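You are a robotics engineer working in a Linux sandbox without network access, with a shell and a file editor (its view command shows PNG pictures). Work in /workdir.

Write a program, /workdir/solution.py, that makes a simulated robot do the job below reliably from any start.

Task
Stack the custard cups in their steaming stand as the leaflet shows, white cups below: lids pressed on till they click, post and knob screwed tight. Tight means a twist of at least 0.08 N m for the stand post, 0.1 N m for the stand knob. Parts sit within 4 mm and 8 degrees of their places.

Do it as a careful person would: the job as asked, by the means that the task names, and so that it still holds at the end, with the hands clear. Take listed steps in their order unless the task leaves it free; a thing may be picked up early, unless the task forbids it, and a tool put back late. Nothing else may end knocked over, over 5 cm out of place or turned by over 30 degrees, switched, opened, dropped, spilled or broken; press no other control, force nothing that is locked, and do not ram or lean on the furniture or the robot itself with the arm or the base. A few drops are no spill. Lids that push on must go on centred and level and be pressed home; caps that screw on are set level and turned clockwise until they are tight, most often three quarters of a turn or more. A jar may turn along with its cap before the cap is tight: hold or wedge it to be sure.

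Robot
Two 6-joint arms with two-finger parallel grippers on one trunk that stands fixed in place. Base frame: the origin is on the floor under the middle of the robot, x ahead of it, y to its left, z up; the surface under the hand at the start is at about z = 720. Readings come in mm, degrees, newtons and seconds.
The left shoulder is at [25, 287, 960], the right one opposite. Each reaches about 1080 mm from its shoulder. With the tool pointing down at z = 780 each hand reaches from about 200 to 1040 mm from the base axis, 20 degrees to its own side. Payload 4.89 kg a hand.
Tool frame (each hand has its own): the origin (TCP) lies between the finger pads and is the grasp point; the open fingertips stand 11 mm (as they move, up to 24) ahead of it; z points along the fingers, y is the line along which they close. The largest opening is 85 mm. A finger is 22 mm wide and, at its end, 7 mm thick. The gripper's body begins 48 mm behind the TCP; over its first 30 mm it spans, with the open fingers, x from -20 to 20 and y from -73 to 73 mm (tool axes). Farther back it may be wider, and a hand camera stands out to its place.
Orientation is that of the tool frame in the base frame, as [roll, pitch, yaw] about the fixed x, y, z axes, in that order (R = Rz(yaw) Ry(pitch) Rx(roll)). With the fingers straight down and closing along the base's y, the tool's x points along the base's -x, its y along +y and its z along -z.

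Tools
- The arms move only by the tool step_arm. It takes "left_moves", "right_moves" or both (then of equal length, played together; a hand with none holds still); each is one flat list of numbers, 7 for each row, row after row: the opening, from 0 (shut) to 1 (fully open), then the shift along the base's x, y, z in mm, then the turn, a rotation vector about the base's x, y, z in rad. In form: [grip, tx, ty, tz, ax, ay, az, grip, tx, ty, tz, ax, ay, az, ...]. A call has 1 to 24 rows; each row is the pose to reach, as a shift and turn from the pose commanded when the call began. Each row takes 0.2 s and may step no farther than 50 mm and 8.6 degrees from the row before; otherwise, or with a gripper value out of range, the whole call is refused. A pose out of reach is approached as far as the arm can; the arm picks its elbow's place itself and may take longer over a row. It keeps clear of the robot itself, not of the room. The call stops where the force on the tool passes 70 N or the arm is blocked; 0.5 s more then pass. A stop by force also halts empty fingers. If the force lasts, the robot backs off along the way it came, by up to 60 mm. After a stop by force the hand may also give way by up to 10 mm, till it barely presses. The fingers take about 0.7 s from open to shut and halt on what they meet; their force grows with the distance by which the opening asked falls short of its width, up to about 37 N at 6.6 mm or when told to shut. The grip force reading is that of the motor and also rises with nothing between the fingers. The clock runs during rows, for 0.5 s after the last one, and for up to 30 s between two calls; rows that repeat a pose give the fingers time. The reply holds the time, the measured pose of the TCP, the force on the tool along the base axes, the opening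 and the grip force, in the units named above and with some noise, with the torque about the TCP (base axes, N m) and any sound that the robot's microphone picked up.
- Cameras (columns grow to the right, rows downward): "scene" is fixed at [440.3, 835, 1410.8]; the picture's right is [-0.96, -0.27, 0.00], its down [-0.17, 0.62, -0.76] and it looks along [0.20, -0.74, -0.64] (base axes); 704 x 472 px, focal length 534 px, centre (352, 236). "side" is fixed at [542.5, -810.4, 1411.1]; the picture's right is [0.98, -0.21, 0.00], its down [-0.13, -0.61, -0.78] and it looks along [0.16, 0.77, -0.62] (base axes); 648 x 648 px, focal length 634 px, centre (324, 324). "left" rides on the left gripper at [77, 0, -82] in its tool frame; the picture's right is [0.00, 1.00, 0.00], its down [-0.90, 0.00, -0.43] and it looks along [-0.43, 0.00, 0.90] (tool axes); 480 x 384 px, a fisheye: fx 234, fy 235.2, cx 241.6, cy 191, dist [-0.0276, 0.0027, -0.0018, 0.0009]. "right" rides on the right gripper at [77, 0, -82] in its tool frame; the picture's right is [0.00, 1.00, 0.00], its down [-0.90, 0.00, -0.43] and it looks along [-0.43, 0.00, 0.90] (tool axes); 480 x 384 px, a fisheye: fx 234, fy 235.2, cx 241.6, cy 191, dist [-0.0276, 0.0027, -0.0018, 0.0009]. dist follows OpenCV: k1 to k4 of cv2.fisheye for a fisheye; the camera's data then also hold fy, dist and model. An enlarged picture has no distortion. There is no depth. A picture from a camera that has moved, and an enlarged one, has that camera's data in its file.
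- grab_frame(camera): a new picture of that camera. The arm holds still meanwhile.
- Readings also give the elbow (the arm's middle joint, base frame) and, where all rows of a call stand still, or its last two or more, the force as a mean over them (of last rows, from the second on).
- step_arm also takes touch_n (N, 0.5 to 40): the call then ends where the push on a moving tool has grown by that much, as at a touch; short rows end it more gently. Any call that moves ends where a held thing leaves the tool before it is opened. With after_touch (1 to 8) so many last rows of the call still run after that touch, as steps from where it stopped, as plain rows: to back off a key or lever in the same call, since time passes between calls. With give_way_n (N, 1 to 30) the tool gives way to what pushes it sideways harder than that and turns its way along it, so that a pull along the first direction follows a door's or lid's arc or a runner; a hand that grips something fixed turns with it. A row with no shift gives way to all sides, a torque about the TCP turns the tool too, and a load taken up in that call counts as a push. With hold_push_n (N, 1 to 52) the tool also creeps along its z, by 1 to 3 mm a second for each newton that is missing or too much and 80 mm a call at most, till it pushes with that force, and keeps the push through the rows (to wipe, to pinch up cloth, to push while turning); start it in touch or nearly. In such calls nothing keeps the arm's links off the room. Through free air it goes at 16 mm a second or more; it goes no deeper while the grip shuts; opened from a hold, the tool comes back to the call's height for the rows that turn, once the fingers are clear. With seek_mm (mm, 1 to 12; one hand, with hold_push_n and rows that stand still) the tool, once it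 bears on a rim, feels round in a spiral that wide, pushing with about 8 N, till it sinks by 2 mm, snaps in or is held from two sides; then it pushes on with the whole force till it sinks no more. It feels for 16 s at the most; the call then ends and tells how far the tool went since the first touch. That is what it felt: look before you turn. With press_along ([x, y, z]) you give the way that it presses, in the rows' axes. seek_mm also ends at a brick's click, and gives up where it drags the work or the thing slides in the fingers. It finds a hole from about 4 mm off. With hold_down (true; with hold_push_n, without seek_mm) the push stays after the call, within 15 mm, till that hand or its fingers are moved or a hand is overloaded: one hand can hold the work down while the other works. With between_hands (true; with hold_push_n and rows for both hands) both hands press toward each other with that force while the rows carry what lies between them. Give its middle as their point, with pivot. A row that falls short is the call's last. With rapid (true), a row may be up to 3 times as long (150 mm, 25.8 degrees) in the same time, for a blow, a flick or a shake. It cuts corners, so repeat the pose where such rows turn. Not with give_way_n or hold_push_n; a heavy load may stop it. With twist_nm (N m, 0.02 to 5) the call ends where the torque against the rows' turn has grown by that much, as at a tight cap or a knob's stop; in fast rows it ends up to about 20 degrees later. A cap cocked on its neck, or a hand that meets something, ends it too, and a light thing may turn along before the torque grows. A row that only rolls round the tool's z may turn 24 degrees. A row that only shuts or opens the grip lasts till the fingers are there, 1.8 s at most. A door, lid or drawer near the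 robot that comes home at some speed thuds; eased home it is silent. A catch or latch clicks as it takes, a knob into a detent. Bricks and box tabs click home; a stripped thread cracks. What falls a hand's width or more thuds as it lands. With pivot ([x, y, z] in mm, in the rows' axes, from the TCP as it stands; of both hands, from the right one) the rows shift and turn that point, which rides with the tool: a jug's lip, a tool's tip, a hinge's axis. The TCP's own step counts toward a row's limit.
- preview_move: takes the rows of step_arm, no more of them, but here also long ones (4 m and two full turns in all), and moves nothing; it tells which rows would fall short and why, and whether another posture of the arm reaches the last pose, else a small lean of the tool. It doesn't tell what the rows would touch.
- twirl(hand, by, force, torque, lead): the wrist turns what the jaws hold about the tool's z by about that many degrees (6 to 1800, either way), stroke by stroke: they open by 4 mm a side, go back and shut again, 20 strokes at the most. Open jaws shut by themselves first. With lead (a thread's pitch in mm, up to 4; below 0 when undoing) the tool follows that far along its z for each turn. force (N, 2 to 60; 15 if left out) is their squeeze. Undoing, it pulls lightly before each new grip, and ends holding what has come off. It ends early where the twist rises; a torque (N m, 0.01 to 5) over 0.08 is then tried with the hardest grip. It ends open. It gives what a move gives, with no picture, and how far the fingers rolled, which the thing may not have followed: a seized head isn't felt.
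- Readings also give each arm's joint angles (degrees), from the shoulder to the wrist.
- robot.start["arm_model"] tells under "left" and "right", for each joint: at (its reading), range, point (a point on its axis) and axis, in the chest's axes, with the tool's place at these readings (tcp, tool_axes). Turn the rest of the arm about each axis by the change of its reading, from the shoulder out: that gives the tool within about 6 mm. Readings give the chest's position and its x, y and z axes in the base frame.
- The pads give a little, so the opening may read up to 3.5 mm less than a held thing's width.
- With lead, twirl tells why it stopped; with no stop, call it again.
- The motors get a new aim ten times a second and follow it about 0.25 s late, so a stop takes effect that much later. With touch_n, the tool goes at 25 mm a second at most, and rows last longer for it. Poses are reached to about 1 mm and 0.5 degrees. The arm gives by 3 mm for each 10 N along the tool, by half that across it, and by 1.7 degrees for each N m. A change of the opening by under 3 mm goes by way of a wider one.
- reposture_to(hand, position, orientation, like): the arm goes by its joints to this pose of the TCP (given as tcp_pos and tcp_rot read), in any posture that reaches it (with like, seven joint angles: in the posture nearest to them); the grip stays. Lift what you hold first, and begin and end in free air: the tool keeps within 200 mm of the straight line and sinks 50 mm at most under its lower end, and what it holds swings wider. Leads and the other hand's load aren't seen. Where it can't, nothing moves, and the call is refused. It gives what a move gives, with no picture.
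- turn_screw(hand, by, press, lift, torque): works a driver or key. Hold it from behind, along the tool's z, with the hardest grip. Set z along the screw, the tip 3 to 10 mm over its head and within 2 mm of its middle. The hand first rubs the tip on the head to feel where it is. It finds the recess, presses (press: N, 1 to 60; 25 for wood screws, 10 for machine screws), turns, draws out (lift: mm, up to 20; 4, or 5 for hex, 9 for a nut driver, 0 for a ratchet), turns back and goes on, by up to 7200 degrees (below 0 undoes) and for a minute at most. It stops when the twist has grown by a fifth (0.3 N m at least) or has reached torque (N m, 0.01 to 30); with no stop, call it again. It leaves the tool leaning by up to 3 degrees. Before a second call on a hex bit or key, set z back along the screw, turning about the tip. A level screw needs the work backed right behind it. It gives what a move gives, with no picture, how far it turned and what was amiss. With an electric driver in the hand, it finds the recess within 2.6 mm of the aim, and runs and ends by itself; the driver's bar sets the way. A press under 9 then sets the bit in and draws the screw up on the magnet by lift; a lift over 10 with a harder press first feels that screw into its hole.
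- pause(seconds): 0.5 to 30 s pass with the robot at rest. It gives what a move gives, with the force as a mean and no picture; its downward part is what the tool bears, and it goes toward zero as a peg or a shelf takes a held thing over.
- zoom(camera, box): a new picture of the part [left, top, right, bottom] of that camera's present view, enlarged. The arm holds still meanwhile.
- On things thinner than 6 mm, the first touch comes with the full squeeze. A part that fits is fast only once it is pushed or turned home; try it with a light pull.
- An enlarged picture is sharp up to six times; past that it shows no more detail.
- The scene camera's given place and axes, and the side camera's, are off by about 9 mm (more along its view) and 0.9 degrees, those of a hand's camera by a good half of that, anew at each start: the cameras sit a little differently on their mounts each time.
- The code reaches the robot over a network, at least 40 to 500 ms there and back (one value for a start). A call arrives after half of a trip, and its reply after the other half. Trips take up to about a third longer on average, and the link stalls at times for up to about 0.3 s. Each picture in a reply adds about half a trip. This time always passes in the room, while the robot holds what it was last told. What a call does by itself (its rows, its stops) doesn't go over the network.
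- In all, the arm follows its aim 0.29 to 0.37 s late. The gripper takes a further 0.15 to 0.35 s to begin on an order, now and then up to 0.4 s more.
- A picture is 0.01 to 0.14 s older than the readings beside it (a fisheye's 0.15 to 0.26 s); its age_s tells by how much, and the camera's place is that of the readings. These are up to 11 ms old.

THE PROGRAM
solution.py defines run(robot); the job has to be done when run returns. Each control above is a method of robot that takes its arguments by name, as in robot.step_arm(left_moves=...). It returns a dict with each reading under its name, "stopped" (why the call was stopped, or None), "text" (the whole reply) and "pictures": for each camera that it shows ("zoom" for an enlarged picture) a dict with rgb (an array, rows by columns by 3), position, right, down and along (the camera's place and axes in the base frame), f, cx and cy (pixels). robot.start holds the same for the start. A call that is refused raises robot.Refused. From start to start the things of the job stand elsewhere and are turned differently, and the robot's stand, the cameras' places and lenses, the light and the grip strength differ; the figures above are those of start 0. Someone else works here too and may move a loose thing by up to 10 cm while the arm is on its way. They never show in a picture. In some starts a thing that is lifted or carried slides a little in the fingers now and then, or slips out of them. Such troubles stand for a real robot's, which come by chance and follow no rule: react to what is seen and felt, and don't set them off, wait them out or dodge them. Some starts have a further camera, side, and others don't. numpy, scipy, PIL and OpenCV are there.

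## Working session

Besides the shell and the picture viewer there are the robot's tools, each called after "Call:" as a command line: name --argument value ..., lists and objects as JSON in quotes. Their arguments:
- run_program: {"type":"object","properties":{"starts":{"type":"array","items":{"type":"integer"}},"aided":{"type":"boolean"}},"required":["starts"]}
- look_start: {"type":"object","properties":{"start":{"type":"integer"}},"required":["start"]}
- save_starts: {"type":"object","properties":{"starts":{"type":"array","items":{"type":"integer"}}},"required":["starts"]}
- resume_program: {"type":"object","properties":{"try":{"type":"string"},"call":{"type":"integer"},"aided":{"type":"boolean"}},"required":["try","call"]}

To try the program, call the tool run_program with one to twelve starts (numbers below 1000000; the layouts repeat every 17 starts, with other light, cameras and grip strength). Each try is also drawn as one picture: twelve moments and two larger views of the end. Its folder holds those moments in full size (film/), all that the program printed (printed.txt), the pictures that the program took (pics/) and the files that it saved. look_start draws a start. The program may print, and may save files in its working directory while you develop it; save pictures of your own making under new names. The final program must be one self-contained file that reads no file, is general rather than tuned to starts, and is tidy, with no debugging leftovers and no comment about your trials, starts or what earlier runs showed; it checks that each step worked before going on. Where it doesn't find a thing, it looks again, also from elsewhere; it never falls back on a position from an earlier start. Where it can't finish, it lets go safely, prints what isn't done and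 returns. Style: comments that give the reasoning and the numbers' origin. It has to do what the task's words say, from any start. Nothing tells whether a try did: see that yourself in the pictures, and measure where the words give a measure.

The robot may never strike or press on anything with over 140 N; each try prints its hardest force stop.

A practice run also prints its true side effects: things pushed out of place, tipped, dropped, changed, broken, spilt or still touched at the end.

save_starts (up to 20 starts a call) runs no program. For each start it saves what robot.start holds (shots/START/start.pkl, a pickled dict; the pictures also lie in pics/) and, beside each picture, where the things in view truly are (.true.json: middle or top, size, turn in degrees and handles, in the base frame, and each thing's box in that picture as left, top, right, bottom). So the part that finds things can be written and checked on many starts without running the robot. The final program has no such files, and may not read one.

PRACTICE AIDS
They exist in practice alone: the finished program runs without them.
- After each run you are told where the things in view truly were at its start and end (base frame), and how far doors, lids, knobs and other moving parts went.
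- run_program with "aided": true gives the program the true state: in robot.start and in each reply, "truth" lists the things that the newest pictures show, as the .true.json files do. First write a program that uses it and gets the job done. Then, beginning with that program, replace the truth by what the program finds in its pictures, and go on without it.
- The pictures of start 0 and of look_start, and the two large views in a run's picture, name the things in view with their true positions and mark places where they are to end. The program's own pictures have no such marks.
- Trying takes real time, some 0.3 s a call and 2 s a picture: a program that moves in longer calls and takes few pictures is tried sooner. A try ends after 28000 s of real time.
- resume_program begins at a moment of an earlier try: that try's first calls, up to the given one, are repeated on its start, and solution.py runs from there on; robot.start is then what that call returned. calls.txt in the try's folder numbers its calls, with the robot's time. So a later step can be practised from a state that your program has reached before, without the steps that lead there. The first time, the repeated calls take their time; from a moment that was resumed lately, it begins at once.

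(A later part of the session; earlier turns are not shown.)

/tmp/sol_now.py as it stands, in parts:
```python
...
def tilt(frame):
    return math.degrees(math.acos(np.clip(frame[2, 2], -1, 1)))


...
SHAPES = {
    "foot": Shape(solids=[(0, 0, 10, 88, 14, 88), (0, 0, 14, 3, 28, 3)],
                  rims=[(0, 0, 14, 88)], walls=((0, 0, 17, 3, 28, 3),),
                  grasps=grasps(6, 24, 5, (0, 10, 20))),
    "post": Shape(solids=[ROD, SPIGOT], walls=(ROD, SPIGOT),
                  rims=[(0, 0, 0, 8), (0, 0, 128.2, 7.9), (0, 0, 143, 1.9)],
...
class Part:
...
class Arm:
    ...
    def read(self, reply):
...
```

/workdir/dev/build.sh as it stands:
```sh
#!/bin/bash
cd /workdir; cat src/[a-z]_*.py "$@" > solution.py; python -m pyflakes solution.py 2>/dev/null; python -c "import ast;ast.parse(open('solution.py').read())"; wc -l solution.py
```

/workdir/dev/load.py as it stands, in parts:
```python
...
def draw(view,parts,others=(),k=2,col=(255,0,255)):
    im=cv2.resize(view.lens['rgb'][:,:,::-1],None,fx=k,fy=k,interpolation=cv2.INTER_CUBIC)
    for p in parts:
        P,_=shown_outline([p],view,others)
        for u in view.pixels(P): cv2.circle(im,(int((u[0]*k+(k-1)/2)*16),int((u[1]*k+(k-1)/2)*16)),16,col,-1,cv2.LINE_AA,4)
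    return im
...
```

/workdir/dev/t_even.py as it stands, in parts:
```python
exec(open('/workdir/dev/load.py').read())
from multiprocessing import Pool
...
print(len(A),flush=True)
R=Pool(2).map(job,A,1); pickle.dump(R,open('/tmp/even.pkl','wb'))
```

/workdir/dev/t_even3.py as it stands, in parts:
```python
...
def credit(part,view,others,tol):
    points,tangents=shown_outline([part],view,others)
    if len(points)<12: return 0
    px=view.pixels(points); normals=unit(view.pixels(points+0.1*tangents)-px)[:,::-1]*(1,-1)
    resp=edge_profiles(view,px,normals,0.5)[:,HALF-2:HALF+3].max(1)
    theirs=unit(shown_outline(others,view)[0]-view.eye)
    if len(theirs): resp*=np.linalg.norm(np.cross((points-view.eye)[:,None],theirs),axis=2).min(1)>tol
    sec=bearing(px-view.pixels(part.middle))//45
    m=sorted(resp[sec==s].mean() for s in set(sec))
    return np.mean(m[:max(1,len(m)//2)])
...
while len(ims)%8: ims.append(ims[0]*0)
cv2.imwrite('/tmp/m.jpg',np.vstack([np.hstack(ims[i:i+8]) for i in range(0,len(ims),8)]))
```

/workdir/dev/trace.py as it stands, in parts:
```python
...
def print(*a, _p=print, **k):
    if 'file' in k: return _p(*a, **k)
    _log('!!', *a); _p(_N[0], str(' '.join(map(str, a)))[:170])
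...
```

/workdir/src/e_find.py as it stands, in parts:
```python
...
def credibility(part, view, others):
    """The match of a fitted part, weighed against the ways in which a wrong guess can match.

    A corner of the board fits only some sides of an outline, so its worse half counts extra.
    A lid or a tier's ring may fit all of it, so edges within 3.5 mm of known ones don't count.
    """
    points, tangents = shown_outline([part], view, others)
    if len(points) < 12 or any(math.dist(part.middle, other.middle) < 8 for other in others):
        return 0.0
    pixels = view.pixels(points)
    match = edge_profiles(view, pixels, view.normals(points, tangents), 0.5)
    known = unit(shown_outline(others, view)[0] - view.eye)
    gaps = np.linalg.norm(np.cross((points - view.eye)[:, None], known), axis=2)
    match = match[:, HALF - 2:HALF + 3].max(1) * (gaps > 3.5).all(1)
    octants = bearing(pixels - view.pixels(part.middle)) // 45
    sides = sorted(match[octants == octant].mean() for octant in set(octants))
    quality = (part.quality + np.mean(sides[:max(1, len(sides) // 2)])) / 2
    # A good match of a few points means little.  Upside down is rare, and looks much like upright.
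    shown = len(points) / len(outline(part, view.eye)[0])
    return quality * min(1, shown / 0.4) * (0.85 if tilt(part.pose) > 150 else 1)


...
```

```bash
cd /workdir; cat > /tmp/cmp.py <<'EOF'
exec(open('/workdir/dev/load.py').read())
from functools import lru_cache
RV=lru_cache(2)(runviews)
O={x[:4]:x for x in pickle.load(open('/tmp/even_old.pkl','rb'))}; N=pickle.load(open('/tmp/even.pkl','rb'))
for tag in('close','hunt','wrong'):
  for k in SHAPES:
    X=np.array([(O[x[:4]][5],x[5]) for x in N if x[2]==k and x[3]==tag])
    if len(X): print(tag,k,len(X),np.sort(X[:,0])[::max(1,len(X)//10)],np.sort(X[:,1])[::max(1,len(X)//10)], (X>.22).sum(0))
L=[x for x in N if x[3]=='hunt' and (x[5]>.2 or O[x[:4]][5]>.3)]+[x for x in N if x[3]=='close' and .16<x[5]<.3]; print(len(L)); ims=[]
L=[x for x in L if x[5]<.37]
for x in L[:48]:
    v=RV(x[0])[x[1]]; im=cv2.resize(draw(v,[Part(x[2],x[4])],v.others,1),(200,200),interpolation=cv2.INTER_AREA)
    cv2.putText(im,f'{x[3][0]} {x[2]} {O[x[:4]][5]:.2f}>{x[5]:.2f}',(2,14),0,0.5,(0,0,255),2); cv2.putText(im,f't{tilt(x[4]):.0f} {x[0][9:]}:{x[1]}',(2,30),0,0.5,(0,0,255),2); ims.append(im)
while len(ims)%8: ims.append(ims[0]*0)
cv2.imwrite('/tmp/m.jpg',np.vstack([np.hstack(ims[i:i+8]) for i in range(0,len(ims),8)]))
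EOF
python /tmp/cmp.py
```

```text
close foot 1 [0.4] [0.39] [1 1]
close post 8 [0.36 0.37 0.38 0.39 0.4  0.4  0.4  0.46] [0.25 0.31 0.35 0.36 0.36 0.38 0.38 0.45] [8 8]
close tier 7 [0.32 0.32 0.33 0.33 0.33 0.34 0.35] [0.3  0.34 0.36 0.36 0.36 0.37 0.37] [7 7]
close cup 61 [0.22 0.22 0.23 0.28 0.29 0.34 0.35 0.37 0.38 0.38 0.4 ] [0.14 0.15 0.15 0.19 0.2  0.32 0.34 0.35 0.37 0.38 0.4 ] [58 34]
close lid 11 [0.39 0.39 0.39 0.4  0.4  0.41 0.41 0.42 0.42 0.42 0.44] [0.36 0.37 0.38 0.38 0.39 0.39 0.39 0.4  0.41 0.41 0.43] [11 11]
close cover 3 [0.35 0.37 0.41] [0.35 0.37 0.41] [3 3]
close knob 10 [0.36 0.37 0.38 0.38 0.39 0.39 0.39 0.4  0.41 0.41] [0.35 0.37 0.37 0.38 0.38 0.39 0.39 0.39 0.41 0.42] [10 10]
hunt post 19 [0.18 0.19 0.2  0.2  0.23 0.24 0.24 0.25 0.31 0.32 0.32 0.33 0.33 0.33 0.33 0.34 0.34 0.35 0.36] [0.12 0.13 0.16 0.17 0.17 0.22 0.23 0.24 0.32 0.32 0.32 0.33 0.34 0.34 0.34 0.35 0.35 0.36 0.39] [15 13]
hunt tier 32 [0.05 0.07 0.08 0.1  0.14 0.16 0.17 0.18 0.19 0.25 0.31] [0.05 0.07 0.07 0.09 0.1  0.15 0.16 0.17 0.18 0.21 0.33] [5 4]
hunt cup 21 [0.18 0.24 0.25 0.25 0.26 0.29 0.3  0.32 0.33 0.33 0.42] [0.12 0.13 0.13 0.15 0.15 0.19 0.2  0.21 0.26 0.31 0.42] [19  5]
hunt lid 20 [0.09 0.12 0.15 0.24 0.26 0.28 0.43 0.44 0.44 0.45] [0.07 0.09 0.11 0.13 0.13 0.14 0.23 0.42 0.43 0.44] [14  8]
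hunt knob 1 [0.4] [0.39] [1 1]
wrong cup 71 [0.13 0.24 0.26 0.27 0.28 0.29 0.3  0.31 0.33 0.35 0.41] [0.09 0.13 0.15 0.16 0.18 0.19 0.2  0.22 0.23 0.24 0.32] [67 21]
wrong knob 48 [0.11 0.2  0.22 0.25 0.25 0.27 0.28 0.29 0.3  0.32 0.34 0.41] [0.1  0.12 0.13 0.14 0.15 0.17 0.18 0.2  0.22 0.22 0.25 0.3 ] [39 12]
54
```

View /tmp/m.jpg

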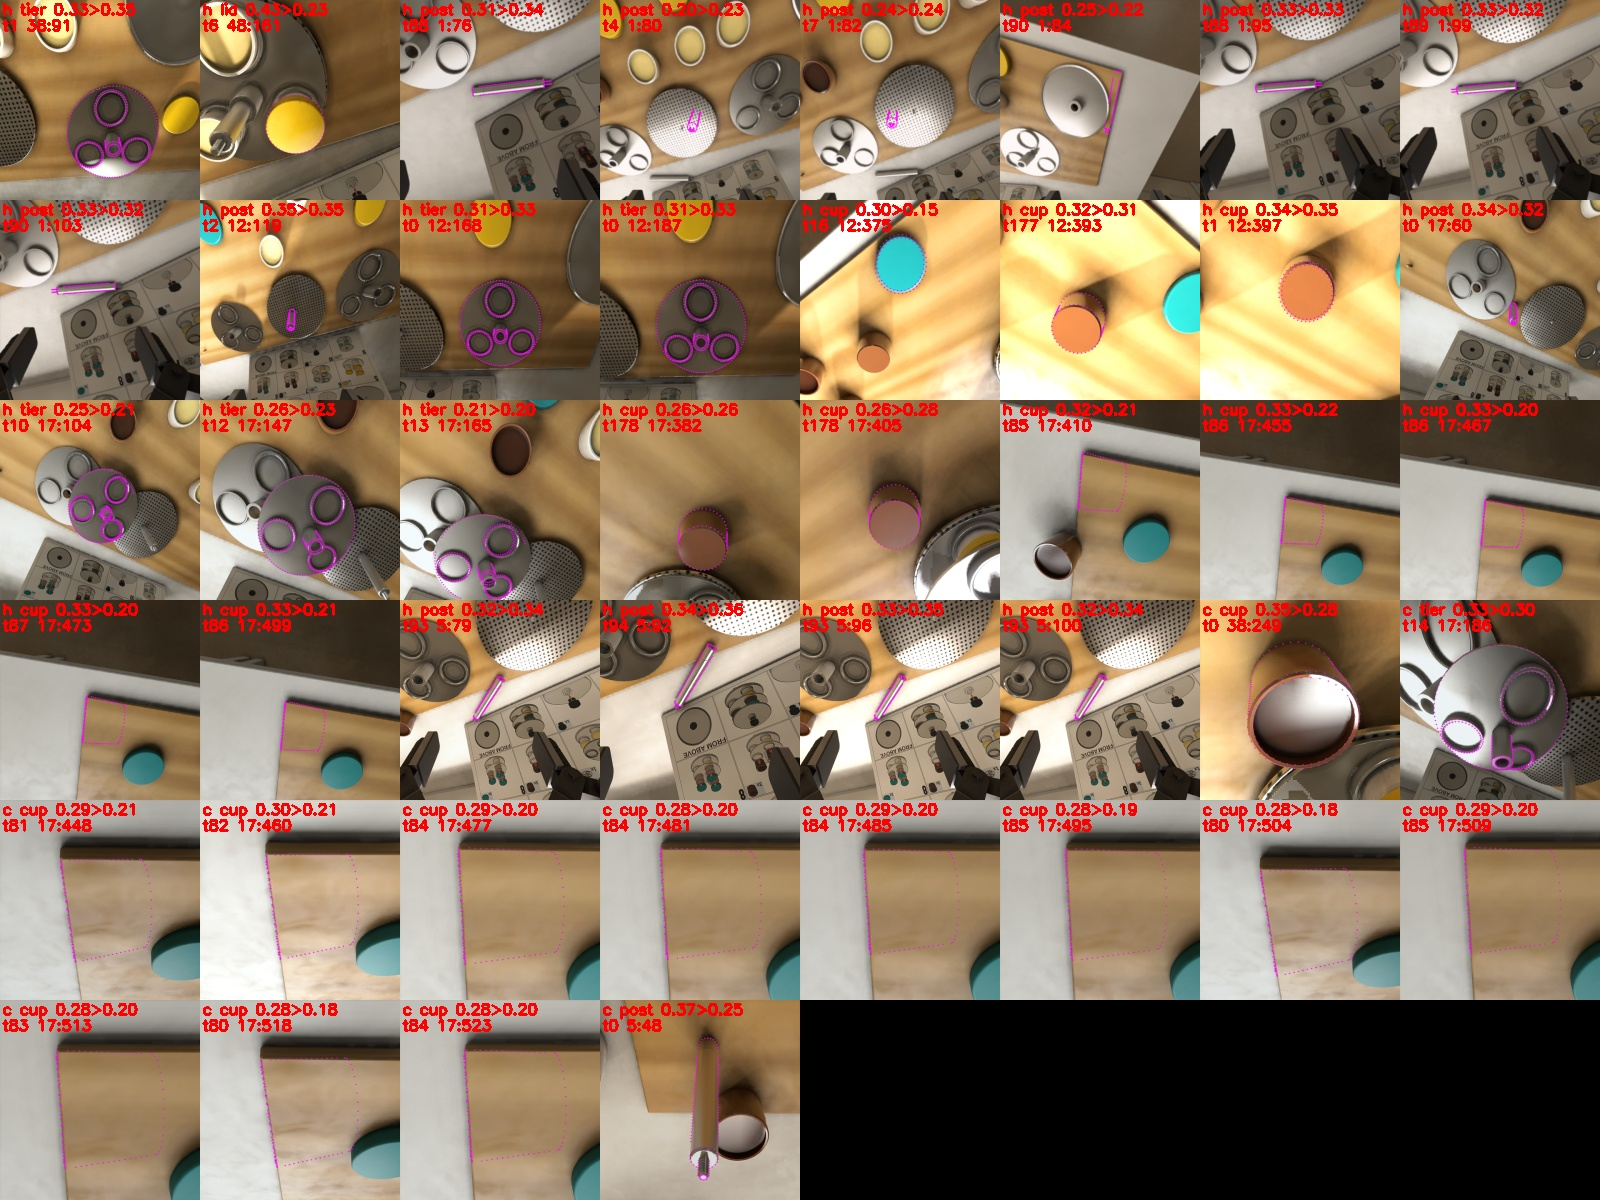

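```bash
cd /workdir; sed -i 's/known = unit(shown_outline(others, view)\[0\] - view.eye)/known = unit(shown_outline(others, view, [part])[0] - view.eye)/' src/e_find.py; sed -i 's/theirs=unit(shown_outline(others,view)\[0\]-view.eye)/theirs=unit(shown_outline(others,view,[part])[0]-view.eye)/; s/even.pkl/even_old.pkl/' dev/t_even3.py; python dev/t_even3.py; python - <<'EOF'
import pickle
for x in pickle.load(open('/tmp/even3.pkl','rb')):
    if (x[0][9:],x[1]) in (('48',161),('5',48),('17',104),('17',147),('38',249),('17',186)) and x[3]!='wrong': print(x[:4],[round(float(a),2) for a in x[4:8]])
EOF
```

```text
close foot 1 [0.4 0.4 0.4 0.4 0.4] [0.39 0.39 0.39 0.39 0.39] [0.39 0.39 0.39 0.39 0.39] [0.39 0.39 0.39 0.39 0.39]
close post 13 [0.35 0.36 0.39 0.42 0.46] [0.26 0.28 0.36 0.42 0.45] [0.23 0.26 0.36 0.4  0.45] [0.22 0.26 0.35 0.4  0.45]
close tier 10 [0.26 0.31 0.33 0.35 0.36] [0.32 0.36 0.38 0.4  0.4 ] [0.32 0.36 0.38 0.4  0.4 ] [0.32 0.34 0.38 0.4  0.4 ]
close cup 86 [0.22 0.23 0.36 0.38 0.4 ] [0.05 0.06 0.34 0.38 0.39] [0.05 0.06 0.34 0.38 0.39] [0.05 0.06 0.34 0.38 0.39]
close lid 20 [0.39 0.39 0.41 0.44 0.44] [0.33 0.35 0.38 0.42 0.43] [0.33 0.35 0.38 0.42 0.43] [0.33 0.35 0.38 0.42 0.43]
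close cover 4 [0.35 0.35 0.36 0.4  0.41] [0.34 0.35 0.36 0.4  0.42] [0.34 0.35 0.36 0.4  0.42] [0.34 0.35 0.36 0.4  0.42]
close knob 16 [0.24 0.36 0.39 0.41 0.43] [0.14 0.33 0.37 0.42 0.43] [0.14 0.33 0.37 0.42 0.43] [0.14 0.33 0.37 0.42 0.43]
hunt post 16 [0.2  0.23 0.32 0.34 0.36] [0.11 0.2  0.32 0.38 0.41] [0.11 0.14 0.31 0.38 0.41] [0.07 0.12 0.3  0.38 0.41]
hunt tier 7 [0.21 0.21 0.26 0.32 0.33] [0.24 0.25 0.34 0.36 0.37] [0.23 0.24 0.33 0.36 0.37] [0.21 0.22 0.32 0.36 0.37]
hunt cup 20 [0.21 0.24 0.29 0.33 0.42] [0.04 0.05 0.15 0.38 0.41] [0.   0.04 0.1  0.38 0.41] [0.   0.04 0.09 0.38 0.41]
hunt lid 14 [0.24 0.26 0.43 0.44 0.45] [0.12 0.16 0.39 0.43 0.44] [0.   0.   0.28 0.43 0.44] [0.   0.   0.27 0.43 0.44]
hunt knob 1 [0.4 0.4 0.4 0.4 0.4] [0.38 0.38 0.38 0.38 0.38] [0.38 0.38 0.38 0.38 0.38] [0.38 0.38 0.38 0.38 0.38]
wrong cup 69 [0.21 0.25 0.29 0.35 0.41] [0.03 0.05 0.24 0.38 0.42] [0.   0.03 0.12 0.31 0.38] [0.   0.01 0.09 0.26 0.35]
wrong knob 44 [0.2  0.22 0.29 0.4  0.43] [0.02 0.09 0.26 0.36 0.43] [0.   0.   0.12 0.24 0.37] [0.   0.   0.08 0.21 0.36]
53
('015_start38', 249, 'cup', 'close') [0.35, 0.33, 0.32, 0.3]
('015_start48', 161, 'lid', 'hunt') [0.43, 0.4, 0.17, 0.14]
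('016_start17', 104, 'tier', 'hunt') [0.25, 0.31, 0.29, 0.28]
('016_start17', 147, 'tier', 'hunt') [0.26, 0.35, 0.33, 0.32]
('016_start17', 186, 'tier', 'close') [0.33, 0.37, 0.36, 0.34]
('016_start5', 48, 'post', 'close') [0.37, 0.29, 0.23, 0.22]
```

```bash
cd /workdir; df -h . | tail -1; du -sh runs; dev/build.sh dev/trace.py; timeout 500 python dev/mock.py 0 6 2>&1 | tail -5
```

```text
/dev/vda        252G  2.5G   79G   4% /
816M	runs
1824 solution.py
0 stack 18 t 811 calls 372 high 87 cpu 26 po:r10/2 ti:l35/7 cu:l-5/1 cu:r10/3 cu:r10/2 li:l0/0 li:l0/1 li:r0/1 ti:r15/3 cu:l0/0 cu:r5/3 cu:r0/2 li:l0/0 li:l5/1 li:r0/0 co:l0/2 kn:r90/3 kn:l30/9 []
6 stack 18 t 774 calls 353 high 62 cpu 26 po:l0/0 ti:l-35/7 cu:l-5/1 cu:l-5/1 cu:l10/2 li:r0/0 li:l0/1 li:l15/5 ti:r0/0 cu:r0/0 cu:l0/0 cu:l0/0 li:r0/0 li:l0/0 li:l0/1 co:l0/2 kn:r0/0 []
```

Call:
run_program --starts '[102,103,104,105,106,107,108,109,110,111,112,113]'

```text
start 102: the program ran to its end; ended at 1963 s after 612 calls; force stops 0; side effects: none; picture: runs/017_start102/film.png
truly, at the start (base frame, mm): stand foot middle [830.0, 53.0, 742.0], turned -91.0 degrees; cup tier middle [840.0, 261.0, 756.0], turned -91.0 degrees; vanilla custard cup middle [826.0, 400.0, 749.0], turned -70.0 degrees; vanilla custard cup middle [694.0, 129.0, 749.0], turned -91.0 degrees; vanilla custard cup middle [604.0, -3.0, 749.0], turned 101.0 degrees; cup tier middle [831.0, -155.0, 756.0], turned -91.0 degrees; chocolate custard cup middle [674.0, -98.0, 749.0], turned -3.0 degrees; chocolate custard cup middle [835.0, -387.0, 747.0], turned -125.0 degrees; chocolate custard cup middle [676.0, -391.0, 746.0], turned 133.0 degrees; drip cover middle [669.0, 391.0, 737.0], turned -91.0 degrees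; stand post middle [863.0, -318.0, 799.0], turned -91.0 degrees; cup lid middle [602.0, 252.0, 734.0], turned -120.0 degrees; cup lid middle [586.0, 135.0, 734.0], turned 117.0 degrees; cup lid middle [698.0, 245.0, 734.0], turned 113.0 degrees; cup lid middle [590.0, -97.0, 734.0], turned 166.0 degrees; cup lid middle [604.0, -176.0, 734.0], turned -91.0 degrees
truly, at the end (base frame, mm): stand foot middle [825.0, 56.0, 742.0], turned -83.0 degrees; cup tier middle [826.0, 56.0, 772.0], turned -90.0 degrees; vanilla custard cup middle [851.0, 101.0, 769.0], turned -66.0 degrees; vanilla custard cup middle [853.0, 9.0, 769.0], turned -42.0 degrees; vanilla custard cup middle [772.0, 55.0, 769.0], turned 115.0 degrees; cup tier middle [826.0, 56.0, 828.0], turned -94.0 degrees; chocolate custard cup middle [854.0, 100.0, 825.0], turned 51.0 degrees; chocolate custard cup middle [774.0, 60.0, 825.0], turned -68.0 degrees; chocolate custard cup middle [849.0, 9.0, 825.0], turned -133.0 degrees; drip cover middle [825.0, 56.0, 865.0], turned -105.0 degrees; stand post middle [825.0, 56.0, 816.0], turned -62.0 degrees; cup lid middle [853.0, 9.0, 788.0], turned -128.0 degrees; cup lid middle [851.0, 101.0, 788.0], turned 155.0 degrees; cup lid middle [772.0, 55.0, 788.0], turned 150.0 degrees; cup lid middle [849.0, 9.0, 844.0], turned 164.0 degrees; cup lid middle [854.0, 100.0, 844.0], turned -33.0 degrees
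89 Setback with 3 parts stacked: the white cup is not where it was seen
395 Setback with 18 parts stacked: the knob does not sit in its place
428 Setback with 17 parts stacked: the knob is not where it was seen
468 Setback with 18 parts stacked: the knob does not sit in its place
520 Setback with 17 parts stacked: the knob is not where it was seen
563 Setback with 17 parts stacked: the stand is not where it was
589 Setback with 17 parts stacked: the knob does not sit in its place
609 Setback with 17 parts stacked: the knob does not sit in its place
609 Not done: stack the knob
612 stacked 17 cpu 353

start 103: the program ran to its end; ended at 1135 s after 393 calls; force stops 0; side effects: none; picture: runs/017_start103/film.png
truly, at the start (base frame, mm): stand foot middle [828.0, 140.0, 742.0], turned -90.0 degrees; cup tier middle [833.0, 348.0, 756.0], turned -90.0 degrees; vanilla custard cup middle [687.0, 288.0, 749.0], turned 113.0 degrees; vanilla custard cup middle [690.0, 213.0, 749.0], turned -90.0 degrees; vanilla custard cup middle [690.0, 121.0, 749.0], turned -90.0 degrees; cup tier middle [848.0, -59.0, 756.0], turned 5.0 degrees; chocolate custard cup middle [690.0, -1.0, 749.0], turned -90.0 degrees; chocolate custard cup middle [690.0, -93.0, 749.0], turned -90.0 degrees; chocolate custard cup middle [614.0, -270.0, 749.0], turned -120.0 degrees; drip cover middle [660.0, 475.0, 737.0], turned -90.0 degrees; stand post middle [868.0, -230.0, 799.0], turned -90.0 degrees; cup lid middle [606.0, 305.0, 734.0], turned -90.0 degrees; cup lid middle [606.0, 213.0, 734.0], turned -90.0 degrees; cup lid middle [601.0, 87.0, 734.0], turned -112.0 degrees; cup lid middle [752.0, -243.0, 734.0], turned 98.0 degrees; cup lid middle [605.0,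 -55.0, 734.0], turned 105.0 degrees
truly, at the end (base frame, mm): stand foot middle [827.0, 140.0, 742.0], turned -89.0 degrees; cup tier middle [828.0, 140.0, 828.0], turned -98.0 degrees; vanilla custard cup middle [774.0, 145.0, 769.0], turned 107.0 degrees; vanilla custard cup middle [847.0, 89.0, 769.0], turned -77.0 degrees; vanilla custard cup middle [859.0, 181.0, 769.0], turned -65.0 degrees; cup tier middle [826.0, 139.0, 772.0], turned 23.0 degrees; chocolate custard cup middle [847.0, 91.0, 825.0], turned -98.0 degrees; chocolate custard cup middle [860.0, 182.0, 825.0], turned -48.0 degrees; chocolate custard cup middle [775.0, 146.0, 825.0], turned -88.0 degrees; drip cover middle [827.0, 139.0, 865.0], turned -119.0 degrees; stand post middle [827.0, 140.0, 816.0], turned -58.0 degrees; cup lid middle [774.0, 145.0, 788.0], turned -130.0 degrees; cup lid middle [859.0, 181.0, 788.0], turned -40.0 degrees; cup lid middle [847.0, 89.0, 788.0], turned -124.0 degrees; cup lid middle [775.0, 146.0, 844.0], turned 117.0 degrees; cup lid middle [860.0, 182.0, 844.0], turned 155.0 degrees
24 Setback with 1 parts stacked: the yellow lid did not stay where it was seen
393 stacked 18 cpu 134

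start 104: the program ran to its end; ended at 1365 s after 524 calls; force stops 0; side effects: none; picture: runs/017_start104/film.png
truly, at the start (base frame, mm): stand foot middle [878.0, 40.0, 742.0], turned -90.0 degrees; cup tier middle [883.0, 248.0, 756.0], turned -90.0 degrees; vanilla custard cup middle [740.0, 205.0, 749.0], turned -90.0 degrees; vanilla custard cup middle [740.0, 113.0, 749.0], turned -90.0 degrees; vanilla custard cup middle [740.0, 21.0, 749.0], turned -90.0 degrees; cup tier middle [899.0, -147.0, 756.0], turned -89.0 degrees; chocolate custard cup middle [660.0, -11.0, 749.0], turned 94.0 degrees; chocolate custard cup middle [746.0, -98.0, 749.0], turned -5.0 degrees; chocolate custard cup middle [1058.0, -272.0, 741.0], turned 15.0 degrees; drip cover middle [677.0, 466.0, 737.0], turned -46.0 degrees; stand post middle [918.0, -330.0, 799.0], turned -90.0 degrees; cup lid middle [633.0, 216.0, 734.0], turned 35.0 degrees; cup lid middle [658.0, 72.0, 734.0], turned 82.0 degrees; cup lid middle [638.0, -198.0, 734.0], turned 116.0 degrees; cup lid middle [662.0, -86.0, 734.0], turned 171.0 degrees; cup lid middle [761.0, -411.0, 731.0], turned -113.0 degrees
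truly, at the end (base frame, mm): stand foot middle [850.0, 68.0, 742.0], turned -92.0 degrees; cup tier middle [850.0, 68.0, 772.0], turned -98.0 degrees; vanilla custard cup middle [883.0, 108.0, 769.0], turned -67.0 degrees; vanilla custard cup middle [797.0, 76.0, 769.0], turned -87.0 degrees; vanilla custard cup middle [869.0, 19.0, 769.0], turned -48.0 degrees; cup tier middle [899.0, -147.0, 756.0], turned -89.0 degrees; chocolate custard cup middle [660.0, -11.0, 749.0], turned 94.0 degrees; chocolate custard cup middle [746.0, -98.0, 749.0], turned -5.0 degrees; chocolate custard cup middle [1058.0, -272.0, 741.0], turned 15.0 degrees; drip cover middle [677.0, 466.0, 737.0], turned -46.0 degrees; stand post middle [850.0, 68.0, 816.0], turned -63.0 degrees; cup lid middle [633.0, 216.0, 734.0], turned 35.0 degrees; cup lid middle [869.0, 19.0, 788.0], turned 86.0 degrees; cup lid middle [883.0, 108.0, 788.0], turned 178.0 degrees; cup lid middle [662.0, -86.0, 734.0], turned 171.0 degrees; cup lid middle [761.0, -411.0, 731.0], turned -113.0 degrees
231 Setback with 7 parts stacked: the yellow lid is not where it was seen
269 Setback with 7 parts stacked: the yellow lid was not found
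333 Setback with 8 parts stacked: the yellow lid was not found
381 Setback with 8 parts stacked: the yellow lid was not found
429 Setback with 8 parts stacked: the yellow lid was not found
472 Setback with 8 parts stacked: the yellow lid was not found
520 Setback with 8 parts stacked: the yellow lid was not found
520 Not done: stack the yellow lid, stack the tier, stack the brown cup, stack the brown cup, stack the brown cup, stack the teal lid, stack the teal lid, stack the teal lid,
524 stacked 8 cpu 170

start 105: the program ran to its end; ended at 1051 s after 360 calls; force stops 0; side effects: none; picture: runs/017_start105/film.png
truly, at the start (base frame, mm): stand foot middle [875.0, 108.0, 742.0], turned -88.0 degrees; cup tier middle [875.0, 316.0, 756.0], turned -88.0 degrees; vanilla custard cup middle [734.0, 230.0, 749.0], turned 167.0 degrees; vanilla custard cup middle [846.0, 450.0, 749.0], turned 87.0 degrees; vanilla custard cup middle [738.0, 85.0, 749.0], turned -88.0 degrees; cup tier middle [873.0, -85.0, 756.0], turned -177.0 degrees; chocolate custard cup middle [734.0, -16.0, 749.0], turned -169.0 degrees; chocolate custard cup middle [821.0, -249.0, 749.0], turned -98.0 degrees; chocolate custard cup middle [851.0, -408.0, 741.0], turned -149.0 degrees; drip cover middle [698.0, 438.0, 737.0], turned -88.0 degrees; stand post middle [925.0, -261.0, 799.0], turned -88.0 degrees; cup lid middle [649.0, 267.0, 734.0], turned -88.0 degrees; cup lid middle [651.0, 175.0, 734.0], turned -88.0 degrees; cup lid middle [611.0, 76.0, 733.0], turned 43.0 degrees; cup lid middle [656.0, -20.0, 734.0], turned 81.0 degrees; cup lid middle [643.0, -146.0, 734.0], turned 24.0 degrees
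truly, at the end (base frame, mm): stand foot middle [875.0, 107.0, 742.0], turned -88.0 degrees; cup tier middle [875.0, 107.0, 772.0], turned -97.0 degrees; vanilla custard cup middle [895.0, 59.0, 769.0], turned 141.0 degrees; vanilla custard cup middle [906.0, 150.0, 769.0], turned 170.0 degrees; vanilla custard cup middle [822.0, 115.0, 769.0], turned -117.0 degrees; cup tier middle [875.0, 107.0, 828.0], turned 146.0 degrees; chocolate custard cup middle [906.0, 150.0, 825.0], turned -133.0 degrees; chocolate custard cup middle [821.0, 111.0, 825.0], turned -71.0 degrees; chocolate custard cup middle [897.0, 59.0, 825.0], turned -53.0 degrees; drip cover middle [876.0, 107.0, 865.0], turned -113.0 degrees; stand post middle [875.0, 107.0, 816.0], turned -55.0 degrees; cup lid middle [906.0, 150.0, 788.0], turned -39.0 degrees; cup lid middle [895.0, 59.0, 788.0], turned -118.0 degrees; cup lid middle [822.0, 115.0, 788.0], turned 95.0 degrees; cup lid middle [906.0, 150.0, 844.0], turned 131.0 degrees; cup lid middle [897.0, 59.0, 844.0], turned 25.0 degrees
360 stacked 18 cpu 109

start 106: the program ran to its end; ended at 1189 s after 377 calls; force stops 0; side effects: none; picture: runs/017_start106/film.png
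truly, at the start (base frame, mm): stand foot middle [928.0, 140.0, 742.0], turned -90.0 degrees; cup tier middle [933.0, 348.0, 756.0], turned -90.0 degrees; vanilla custard cup middle [790.0, 305.0, 749.0], turned -90.0 degrees; vanilla custard cup middle [790.0, 213.0, 749.0], turned -90.0 degrees; vanilla custard cup middle [700.0, 300.0, 749.0], turned 166.0 degrees; cup tier middle [933.0, -68.0, 756.0], turned -90.0 degrees; chocolate custard cup middle [769.0, 17.0, 749.0], turned 89.0 degrees; chocolate custard cup middle [1044.0, -269.0, 746.0], turned 148.0 degrees; chocolate custard cup middle [780.0, 91.0, 749.0], turned -66.0 degrees; drip cover middle [760.0, 475.0, 737.0], turned -90.0 degrees; stand post middle [968.0, -230.0, 799.0], turned -90.0 degrees; cup lid middle [914.0, 490.0, 734.0], turned -59.0 degrees; cup lid middle [673.0, 223.0, 734.0], turned 1.0 degrees; cup lid middle [670.0, 126.0, 734.0], turned -146.0 degrees; cup lid middle [673.0, 9.0, 734.0], turned 41.0 degrees; cup lid middle [802.0, -102.0, 734.0], turned 77.0 degrees
truly, at the end (base frame, mm): stand foot middle [891.0, 150.0, 742.0], turned -88.0 degrees; cup tier middle [892.0, 149.0, 772.0], turned -96.0 degrees; vanilla custard cup middle [912.0, 101.0, 769.0], turned -116.0 degrees; vanilla custard cup middle [839.0, 155.0, 769.0], turned -86.0 degrees; vanilla custard cup middle [923.0, 191.0, 769.0], turned -101.0 degrees; cup tier middle [892.0, 150.0, 828.0], turned -95.0 degrees; chocolate custard cup middle [922.0, 193.0, 825.0], turned 155.0 degrees; chocolate custard cup middle [840.0, 155.0, 825.0], turned 171.0 degrees; chocolate custard cup middle [914.0, 103.0, 825.0], turned -100.0 degrees; drip cover middle [891.0, 150.0, 865.0], turned -127.0 degrees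; stand post middle [891.0, 150.0, 816.0], turned -55.0 degrees; cup lid middle [839.0, 155.0, 788.0], turned -108.0 degrees; cup lid middle [923.0, 191.0, 788.0], turned 30.0 degrees; cup lid middle [912.0, 101.0, 788.0], turned -176.0 degrees; cup lid middle [922.0, 193.0, 844.0], turned 81.0 degrees; cup lid middle [914.0, 103.0, 844.0], turned 47.0 degrees
320 Setback with 15 parts stacked: the teal lid slipped out of the fingers
377 stacked 18 cpu 108

start 107: the program ran to its end; ended at 1214 s after 415 calls; force stops 0; side effects: none; picture: runs/017_start107/film.png
truly, at the start (base frame, mm): stand foot middle [878.0, 140.0, 742.0], turned -90.0 degrees; cup tier middle [880.0, 446.0, 756.0], turned -89.0 degrees; vanilla custard cup middle [740.0, 305.0, 749.0], turned -90.0 degrees; vanilla custard cup middle [740.0, 213.0, 749.0], turned -90.0 degrees; vanilla custard cup middle [740.0, 121.0, 749.0], turned -90.0 degrees; cup tier middle [883.0, -68.0, 756.0], turned -90.0 degrees; chocolate custard cup middle [727.0, 15.0, 749.0], turned -107.0 degrees; chocolate custard cup middle [917.0, -336.0, 741.0], turned 48.0 degrees; chocolate custard cup middle [974.0, -203.0, 749.0], turned 1.0 degrees; drip cover middle [671.0, 457.0, 737.0], turned -65.0 degrees; stand post middle [918.0, -230.0, 799.0], turned -90.0 degrees; cup lid middle [656.0, 305.0, 734.0], turned -90.0 degrees; cup lid middle [656.0, 213.0, 734.0], turned -90.0 degrees; cup lid middle [656.0, 121.0, 734.0], turned -90.0 degrees; cup lid middle [639.0, 33.0, 734.0], turned -5.0 degrees; cup lid middle [656.0, -93.0, 734.0], turned -90.0 degrees
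truly, at the end (base frame, mm): stand foot middle [876.0, 142.0, 742.0], turned -88.0 degrees; cup tier middle [876.0, 142.0, 772.0], turned -96.0 degrees; vanilla custard cup middle [823.0, 149.0, 769.0], turned -96.0 degrees; vanilla custard cup middle [908.0, 184.0, 769.0], turned 14.0 degrees; vanilla custard cup middle [899.0, 94.0, 769.0], turned 175.0 degrees; cup tier middle [877.0, 142.0, 828.0], turned -97.0 degrees; chocolate custard cup middle [910.0, 184.0, 825.0], turned -75.0 degrees; chocolate custard cup middle [898.0, 93.0, 825.0], turned 127.0 degrees; chocolate custard cup middle [823.0, 149.0, 825.0], turned 14.0 degrees; drip cover middle [876.0, 142.0, 865.0], turned -92.0 degrees; stand post middle [876.0, 142.0, 816.0], turned -17.0 degrees; cup lid middle [908.0, 184.0, 788.0], turned -69.0 degrees; cup lid middle [899.0, 94.0, 788.0], turned -130.0 degrees; cup lid middle [823.0, 149.0, 788.0], turned -51.0 degrees; cup lid middle [823.0, 149.0, 844.0], turned 3.0 degrees; cup lid middle [898.0, 93.0, 844.0], turned -91.0 degrees
70 Setback with 1 parts stacked: the post would not go into its place
415 stacked 18 cpu 138

start 108: the program ran to its end; ended at 1186 s after 378 calls; force stops 0; side effects: none; picture: runs/017_start108/film.png
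truly, at the start (base frame, mm): stand foot middle [528.0, 190.0, 742.0], turned -90.0 degrees; cup tier middle [533.0, 398.0, 756.0], turned -90.0 degrees; vanilla custard cup middle [407.0, 353.0, 749.0], turned -92.0 degrees; vanilla custard cup middle [395.0, 428.0, 749.0], turned -5.0 degrees; vanilla custard cup middle [394.0, 197.0, 749.0], turned 93.0 degrees; cup tier middle [533.0, -18.0, 756.0], turned -90.0 degrees; chocolate custard cup middle [383.0, 103.0, 749.0], turned -2.0 degrees; chocolate custard cup middle [390.0, -43.0, 749.0], turned -90.0 degrees; chocolate custard cup middle [624.0, -156.0, 749.0], turned 1.0 degrees; drip cover middle [341.0, 558.0, 737.0], turned -1.0 degrees; stand post middle [568.0, -180.0, 799.0], turned -90.0 degrees; cup lid middle [273.0, 341.0, 734.0], turned 167.0 degrees; cup lid middle [306.0, 263.0, 734.0], turned -90.0 degrees; cup lid middle [293.0, 176.0, 734.0], turned -180.0 degrees; cup lid middle [265.0, 84.0, 734.0], turned 125.0 degrees; cup lid middle [301.0, -128.0, 734.0], turned 42.0 degrees
truly, at the end (base frame, mm): stand foot middle [528.0, 190.0, 742.0], turned -90.0 degrees; cup tier middle [529.0, 191.0, 772.0], turned -99.0 degrees; vanilla custard cup middle [475.0, 199.0, 769.0], turned -110.0 degrees; vanilla custard cup middle [547.0, 141.0, 769.0], turned -83.0 degrees; vanilla custard cup middle [562.0, 231.0, 769.0], turned 114.0 degrees; cup tier middle [529.0, 190.0, 828.0], turned -98.0 degrees; chocolate custard cup middle [477.0, 196.0, 825.0], turned 20.0 degrees; chocolate custard cup middle [549.0, 142.0, 825.0], turned -78.0 degrees; chocolate custard cup middle [563.0, 231.0, 825.0], turned 32.0 degrees; drip cover middle [529.0, 190.0, 865.0], turned -71.0 degrees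; stand post middle [528.0, 190.0, 816.0], turned -56.0 degrees; cup lid middle [475.0, 199.0, 788.0], turned 28.0 degrees; cup lid middle [547.0, 141.0, 788.0], turned -120.0 degrees; cup lid middle [562.0, 231.0, 788.0], turned 140.0 degrees; cup lid middle [477.0, 196.0, 844.0], turned 167.0 degrees; cup lid middle [563.0, 231.0, 844.0], turned 54.0 degrees
198 Setback with 9 parts stacked: the tier is not where it was seen
378 stacked 18 cpu 141

start 109: the program ran to its end; ended at 1106 s after 410 calls; force stops 0; side effects: none; picture: runs/017_start109/film.png
truly, at the start (base frame, mm): stand foot middle [940.0, 143.0, 742.0], turned -90.0 degrees; cup tier middle [945.0, 351.0, 756.0], turned -90.0 degrees; vanilla custard cup middle [797.0, 342.0, 749.0], turned -120.0 degrees; vanilla custard cup middle [802.0, 216.0, 749.0], turned -90.0 degrees; vanilla custard cup middle [802.0, 124.0, 749.0], turned -90.0 degrees; cup tier middle [945.0, -65.0, 756.0], turned -90.0 degrees; chocolate custard cup middle [802.0, 2.0, 749.0], turned -90.0 degrees; chocolate custard cup middle [918.0, -203.0, 749.0], turned -173.0 degrees; chocolate custard cup middle [961.0, -276.0, 749.0], turned 93.0 degrees; drip cover middle [740.0, 512.0, 737.0], turned -108.0 degrees; stand post middle [980.0, -227.0, 799.0], turned -90.0 degrees; cup lid middle [684.0, 322.0, 734.0], turned 141.0 degrees; cup lid middle [718.0, 216.0, 734.0], turned -90.0 degrees; cup lid middle [713.0, 114.0, 734.0], turned 90.0 degrees; cup lid middle [718.0, 2.0, 734.0], turned -90.0 degrees; cup lid middle [757.0, -89.0, 734.0], turned -159.0 degrees
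truly, at the end (base frame, mm): stand foot middle [912.0, 168.0, 742.0], turned -89.0 degrees; cup tier middle [912.0, 169.0, 772.0], turned -96.0 degrees; vanilla custard cup middle [944.0, 211.0, 769.0], turned -27.0 degrees; vanilla custard cup middle [860.0, 173.0, 769.0], turned -166.0 degrees; vanilla custard cup middle [935.0, 121.0, 769.0], turned -115.0 degrees; cup tier middle [913.0, 169.0, 828.0], turned -97.0 degrees; chocolate custard cup middle [943.0, 211.0, 825.0], turned -53.0 degrees; chocolate custard cup middle [934.0, 119.0, 825.0], turned -111.0 degrees; chocolate custard cup middle [860.0, 174.0, 825.0], turned 126.0 degrees; drip cover middle [913.0, 168.0, 865.0], turned -104.0 degrees; stand post middle [912.0, 168.0, 816.0], turned -56.0 degrees; cup lid middle [944.0, 211.0, 788.0], turned 148.0 degrees; cup lid middle [860.0, 173.0, 788.0], turned -59.0 degrees; cup lid middle [935.0, 121.0, 788.0], turned 67.0 degrees; cup lid middle [943.0, 211.0, 844.0], turned -51.0 degrees; cup lid middle [934.0, 119.0, 844.0], turned -161.0 degrees
123 Setback with 4 parts stacked: the white cup slipped out of the fingers
354 Setback with 16 parts stacked: the cover slipped out of the fingers
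410 stacked 18 cpu 128

start 110: the program ran to its end; ended at 1673 s after 520 calls; force stops 0; side effects: none; picture: runs/017_start110/film.png
truly, at the start (base frame, mm): stand foot middle [828.0, 40.0, 742.0], turned -90.0 degrees; cup tier middle [833.0, 248.0, 756.0], turned -90.0 degrees; vanilla custard cup middle [698.0, 212.0, 749.0], turned 116.0 degrees; vanilla custard cup middle [678.0, 126.0, 749.0], turned -67.0 degrees; vanilla custard cup middle [673.0, -14.0, 749.0], turned 156.0 degrees; cup tier middle [833.0, -168.0, 756.0], turned -90.0 degrees; chocolate custard cup middle [690.0, -101.0, 749.0], turned -90.0 degrees; chocolate custard cup middle [778.0, -381.0, 749.0], turned -123.0 degrees; chocolate custard cup middle [559.0, -344.0, 747.0], turned 51.0 degrees; drip cover middle [660.0, 375.0, 737.0], turned -90.0 degrees; stand post middle [868.0, -330.0, 799.0], turned -90.0 degrees; cup lid middle [606.0, 205.0, 734.0], turned -90.0 degrees; cup lid middle [578.0, 103.0, 734.0], turned 73.0 degrees; cup lid middle [585.0, 13.0, 734.0], turned -7.0 degrees; cup lid middle [578.0, -76.0, 734.0], turned -83.0 degrees; cup lid middle [627.0, -180.0, 734.0], turned -33.0 degrees
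truly, at the end (base frame, mm): stand foot middle [828.0, 40.0, 742.0], turned -90.0 degrees; cup tier middle [828.0, 40.0, 772.0], turned -99.0 degrees; vanilla custard cup middle [861.0, 80.0, 769.0], turned 138.0 degrees; vanilla custard cup middle [847.0, -9.0, 769.0], turned -26.0 degrees; vanilla custard cup middle [774.0, 47.0, 769.0], turned 168.0 degrees; cup tier middle [828.0, 41.0, 828.0], turned -99.0 degrees; chocolate custard cup middle [862.0, 81.0, 825.0], turned -48.0 degrees; chocolate custard cup middle [846.0, -9.0, 825.0], turned -142.0 degrees; chocolate custard cup middle [775.0, 49.0, 825.0], turned 80.0 degrees; drip cover middle [828.0, 40.0, 865.0], turned -119.0 degrees; stand post middle [828.0, 40.0, 816.0], turned -67.0 degrees; cup lid middle [774.0, 47.0, 788.0], turned -101.0 degrees; cup lid middle [861.0, 80.0, 788.0], turned 103.0 degrees; cup lid middle [847.0, -9.0, 788.0], turned 33.0 degrees; cup lid middle [846.0, -9.0, 844.0], turned -93.0 degrees; cup lid middle [862.0, 81.0, 844.0], turned 19.0 degrees
371 Setback with 18 parts stacked: the knob does not sit in its place
407 Setback with 18 parts stacked: the knob does not sit in its place
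465 Setback with 18 parts stacked: the knob does not sit in its place
520 stacked 18 cpu 283

start 111: the program ran to its end; ended at 1031 s after 368 calls; force stops 0; side effects: none; picture: runs/017_start111/film.png
truly, at the start (base frame, mm): stand foot middle [931.0, 199.0, 742.0], turned -89.0 degrees; cup tier middle [932.0, 407.0, 756.0], turned -89.0 degrees; vanilla custard cup middle [797.0, 469.0, 749.0], turned 15.0 degrees; vanilla custard cup middle [792.0, 269.0, 749.0], turned -89.0 degrees; vanilla custard cup middle [794.0, 339.0, 749.0], turned 170.0 degrees; cup tier middle [940.0, -9.0, 756.0], turned -89.0 degrees; chocolate custard cup middle [768.0, 83.0, 749.0], turned -66.0 degrees; chocolate custard cup middle [715.0, -210.0, 749.0], turned -36.0 degrees; chocolate custard cup middle [864.0, -310.0, 741.0], turned 75.0 degrees; drip cover middle [718.0, 612.0, 737.0], turned -78.0 degrees; stand post middle [979.0, -170.0, 799.0], turned -89.0 degrees; cup lid middle [703.0, 382.0, 734.0], turned 33.0 degrees; cup lid middle [686.0, 278.0, 734.0], turned 116.0 degrees; cup lid middle [710.0, 175.0, 734.0], turned -89.0 degrees; cup lid middle [811.0, -56.0, 734.0], turned 95.0 degrees; cup lid middle [672.0, 35.0, 734.0], turned -117.0 degrees
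truly, at the end (base frame, mm): stand foot middle [902.0, 215.0, 742.0], turned -88.0 degrees; cup tier middle [902.0, 214.0, 772.0], turned -95.0 degrees; vanilla custard cup middle [933.0, 258.0, 769.0], turned 100.0 degrees; vanilla custard cup middle [924.0, 166.0, 769.0], turned -144.0 degrees; vanilla custard cup middle [848.0, 218.0, 769.0], turned 165.0 degrees; cup tier middle [903.0, 215.0, 828.0], turned -97.0 degrees; chocolate custard cup middle [934.0, 256.0, 825.0], turned -34.0 degrees; chocolate custard cup middle [923.0, 166.0, 825.0], turned -22.0 degrees; chocolate custard cup middle [850.0, 221.0, 825.0], turned 107.0 degrees; drip cover middle [901.0, 214.0, 865.0], turned -110.0 degrees; stand post middle [902.0, 215.0, 816.0], turned -54.0 degrees; cup lid middle [848.0, 218.0, 788.0], turned -8.0 degrees; cup lid middle [933.0, 258.0, 788.0], turned 136.0 degrees; cup lid middle [924.0, 166.0, 788.0], turned -128.0 degrees; cup lid middle [923.0, 166.0, 844.0], turned 64.0 degrees; cup lid middle [850.0, 221.0, 844.0], turned -106.0 degrees
368 stacked 18 cpu 116

start 112: the program ran to its end; ended at 356 s after 136 calls; force stops 0; side effects: none; picture: runs/017_start112/film.png
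truly, at the start (base frame, mm): stand foot middle [928.0, 190.0, 742.0], turned -90.0 degrees; cup tier middle [933.0, 398.0, 756.0], turned -90.0 degrees; vanilla custard cup middle [792.0, 372.0, 749.0], turned -173.0 degrees; vanilla custard cup middle [795.0, 298.0, 749.0], turned -173.0 degrees; vanilla custard cup middle [785.0, -147.0, 749.0], turned -16.0 degrees; cup tier middle [933.0, -18.0, 756.0], turned -90.0 degrees; chocolate custard cup middle [788.0, -38.0, 749.0], turned 90.0 degrees; chocolate custard cup middle [674.0, -210.0, 749.0], turned 178.0 degrees; chocolate custard cup middle [1038.0, -207.0, 747.0], turned 85.0 degrees; drip cover middle [746.0, 590.0, 737.0], turned 98.0 degrees; stand post middle [968.0, -180.0, 799.0], turned -90.0 degrees; cup lid middle [708.0, 340.0, 734.0], turned 58.0 degrees; cup lid middle [677.0, 239.0, 734.0], turned 148.0 degrees; cup lid middle [675.0, 139.0, 734.0], turned -147.0 degrees; cup lid middle [787.0, 128.0, 734.0], turned -2.0 degrees; cup lid middle [671.0, 12.0, 734.0], turned -97.0 degrees
truly, at the end (base frame, mm): stand foot middle [899.0, 237.0, 742.0], turned -90.0 degrees; cup tier middle [933.0, 398.0, 756.0], turned -90.0 degrees; vanilla custard cup middle [792.0, 372.0, 749.0], turned -173.0 degrees; vanilla custard cup middle [795.0, 298.0, 749.0], turned -173.0 degrees; vanilla custard cup middle [785.0, -147.0, 749.0], turned -16.0 degrees; cup tier middle [926.0, 9.0, 756.0], turned -86.0 degrees; chocolate custard cup middle [788.0, -38.0, 749.0], turned 90.0 degrees; chocolate custard cup middle [674.0, -210.0, 749.0], turned 178.0 degrees; chocolate custard cup middle [1038.0, -207.0, 747.0], turned 85.0 degrees; drip cover middle [746.0, 590.0, 737.0], turned 98.0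 degrees; stand post middle [982.0, -126.0, 736.0], turned -152.0 degrees; cup lid middle [708.0, 340.0, 734.0], turned 58.0 degrees; cup lid middle [677.0, 239.0, 734.0], turned 148.0 degrees; cup lid middle [675.0, 139.0, 734.0], turned -147.0 degrees; cup lid middle [787.0, 128.0, 734.0], turned -2.0 degrees; cup lid middle [671.0, 12.0, 734.0], turned -97.0 degrees
47 Setback with 1 parts stacked: the pierced foot is not where it was seen
76 Setback with 1 parts stacked: the post is not in the fingers as it was
97 Setback with 1 parts stacked: no arm can bring the post to its place
115 Setback with 1 parts stacked: no arm can bring the post to its place
133 Setback with 1 parts stacked: no arm can bring the post to its place
133 Not done: stack the post, stack the tier, stack the white cup, stack the white cup, stack the white cup, stack the yellow lid, stack the yellow lid, stack the yellow lid,
136 stacked 1 cpu 67

start 113: the program ran to its end; ended at 1037 s after 452 calls; force stops 0; side effects: none; picture: runs/017_start113/film.png
truly, at the start (base frame, mm): stand foot middle [778.0, 240.0, 742.0], turned -90.0 degrees; cup tier middle [783.0, 448.0, 756.0], turned -90.0 degrees; vanilla custard cup middle [640.0, 405.0, 749.0], turned -90.0 degrees; vanilla custard cup middle [640.0, 313.0, 749.0], turned -90.0 degrees; vanilla custard cup middle [640.0, 221.0, 749.0], turned -90.0 degrees; cup tier middle [783.0, 32.0, 756.0], turned -90.0 degrees; chocolate custard cup middle [623.0, 128.0, 749.0], turned -49.0 degrees; chocolate custard cup middle [614.0, -181.0, 749.0], turned -60.0 degrees; chocolate custard cup middle [725.0, -224.0, 741.0], turned -134.0 degrees; drip cover middle [632.0, 671.0, 737.0], turned 51.0 degrees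; stand post middle [818.0, -130.0, 799.0], turned -90.0 degrees; cup lid middle [556.0, 405.0, 734.0], turned -90.0 degrees; cup lid middle [556.0, 313.0, 734.0], turned -90.0 degrees; cup lid middle [544.0, 233.0, 734.0], turned -167.0 degrees; cup lid middle [512.0, 133.0, 733.0], turned 176.0 degrees; cup lid middle [609.0, -77.0, 734.0], turned -113.0 degrees
truly, at the end (base frame, mm): stand foot middle [778.0, 240.0, 742.0], turned -90.0 degrees; cup tier middle [778.0, 241.0, 772.0], turned -94.0 degrees; vanilla custard cup middle [807.0, 285.0, 769.0], turned -84.0 degrees; vanilla custard cup middle [801.0, 193.0, 769.0], turned -114.0 degrees; vanilla custard cup middle [726.0, 243.0, 769.0], turned -83.0 degrees; cup tier middle [779.0, 240.0, 828.0], turned -94.0 degrees; chocolate custard cup middle [801.0, 192.0, 825.0], turned -94.0 degrees; chocolate custard cup middle [808.0, 284.0, 825.0], turned -5.0 degrees; chocolate custard cup middle [726.0, 244.0, 825.0], turned -99.0 degrees; drip cover middle [779.0, 240.0, 865.0], turned 18.0 degrees; stand post middle [778.0, 240.0, 816.0], turned -58.0 degrees; cup lid middle [726.0, 243.0, 788.0], turned -99.0 degrees; cup lid middle [801.0, 193.0, 788.0], turned -75.0 degrees; cup lid middle [807.0, 285.0, 788.0], turned -177.0 degrees; cup lid middle [726.0, 244.0, 844.0], turned -173.0 degrees; cup lid middle [801.0, 192.0, 844.0], turned -142.0 degrees
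178 Setback with 7 parts stacked: the yellow lid does not sit in its place
199 Setback with 7 parts stacked: the yellow lid does not sit in its place
221 Setback with 7 parts stacked: the yellow lid does not sit in its place
320 Setback with 12 parts stacked: the brown cup is not where it was seen
432 Setback with 17 parts stacked: the knob is not where it was seen
436 Setback with 17 parts stacked: no arm can bring the knob to its place
440 Setback with 17 parts stacked: no arm can bring the knob to its place
444 Setback with 17 parts stacked: no arm can bring the knob to its place
448 Setback with 17 parts stacked: no arm can bring the knob to its place
448 Not done: stack the knob
452 stacked 17 cpu 189
```

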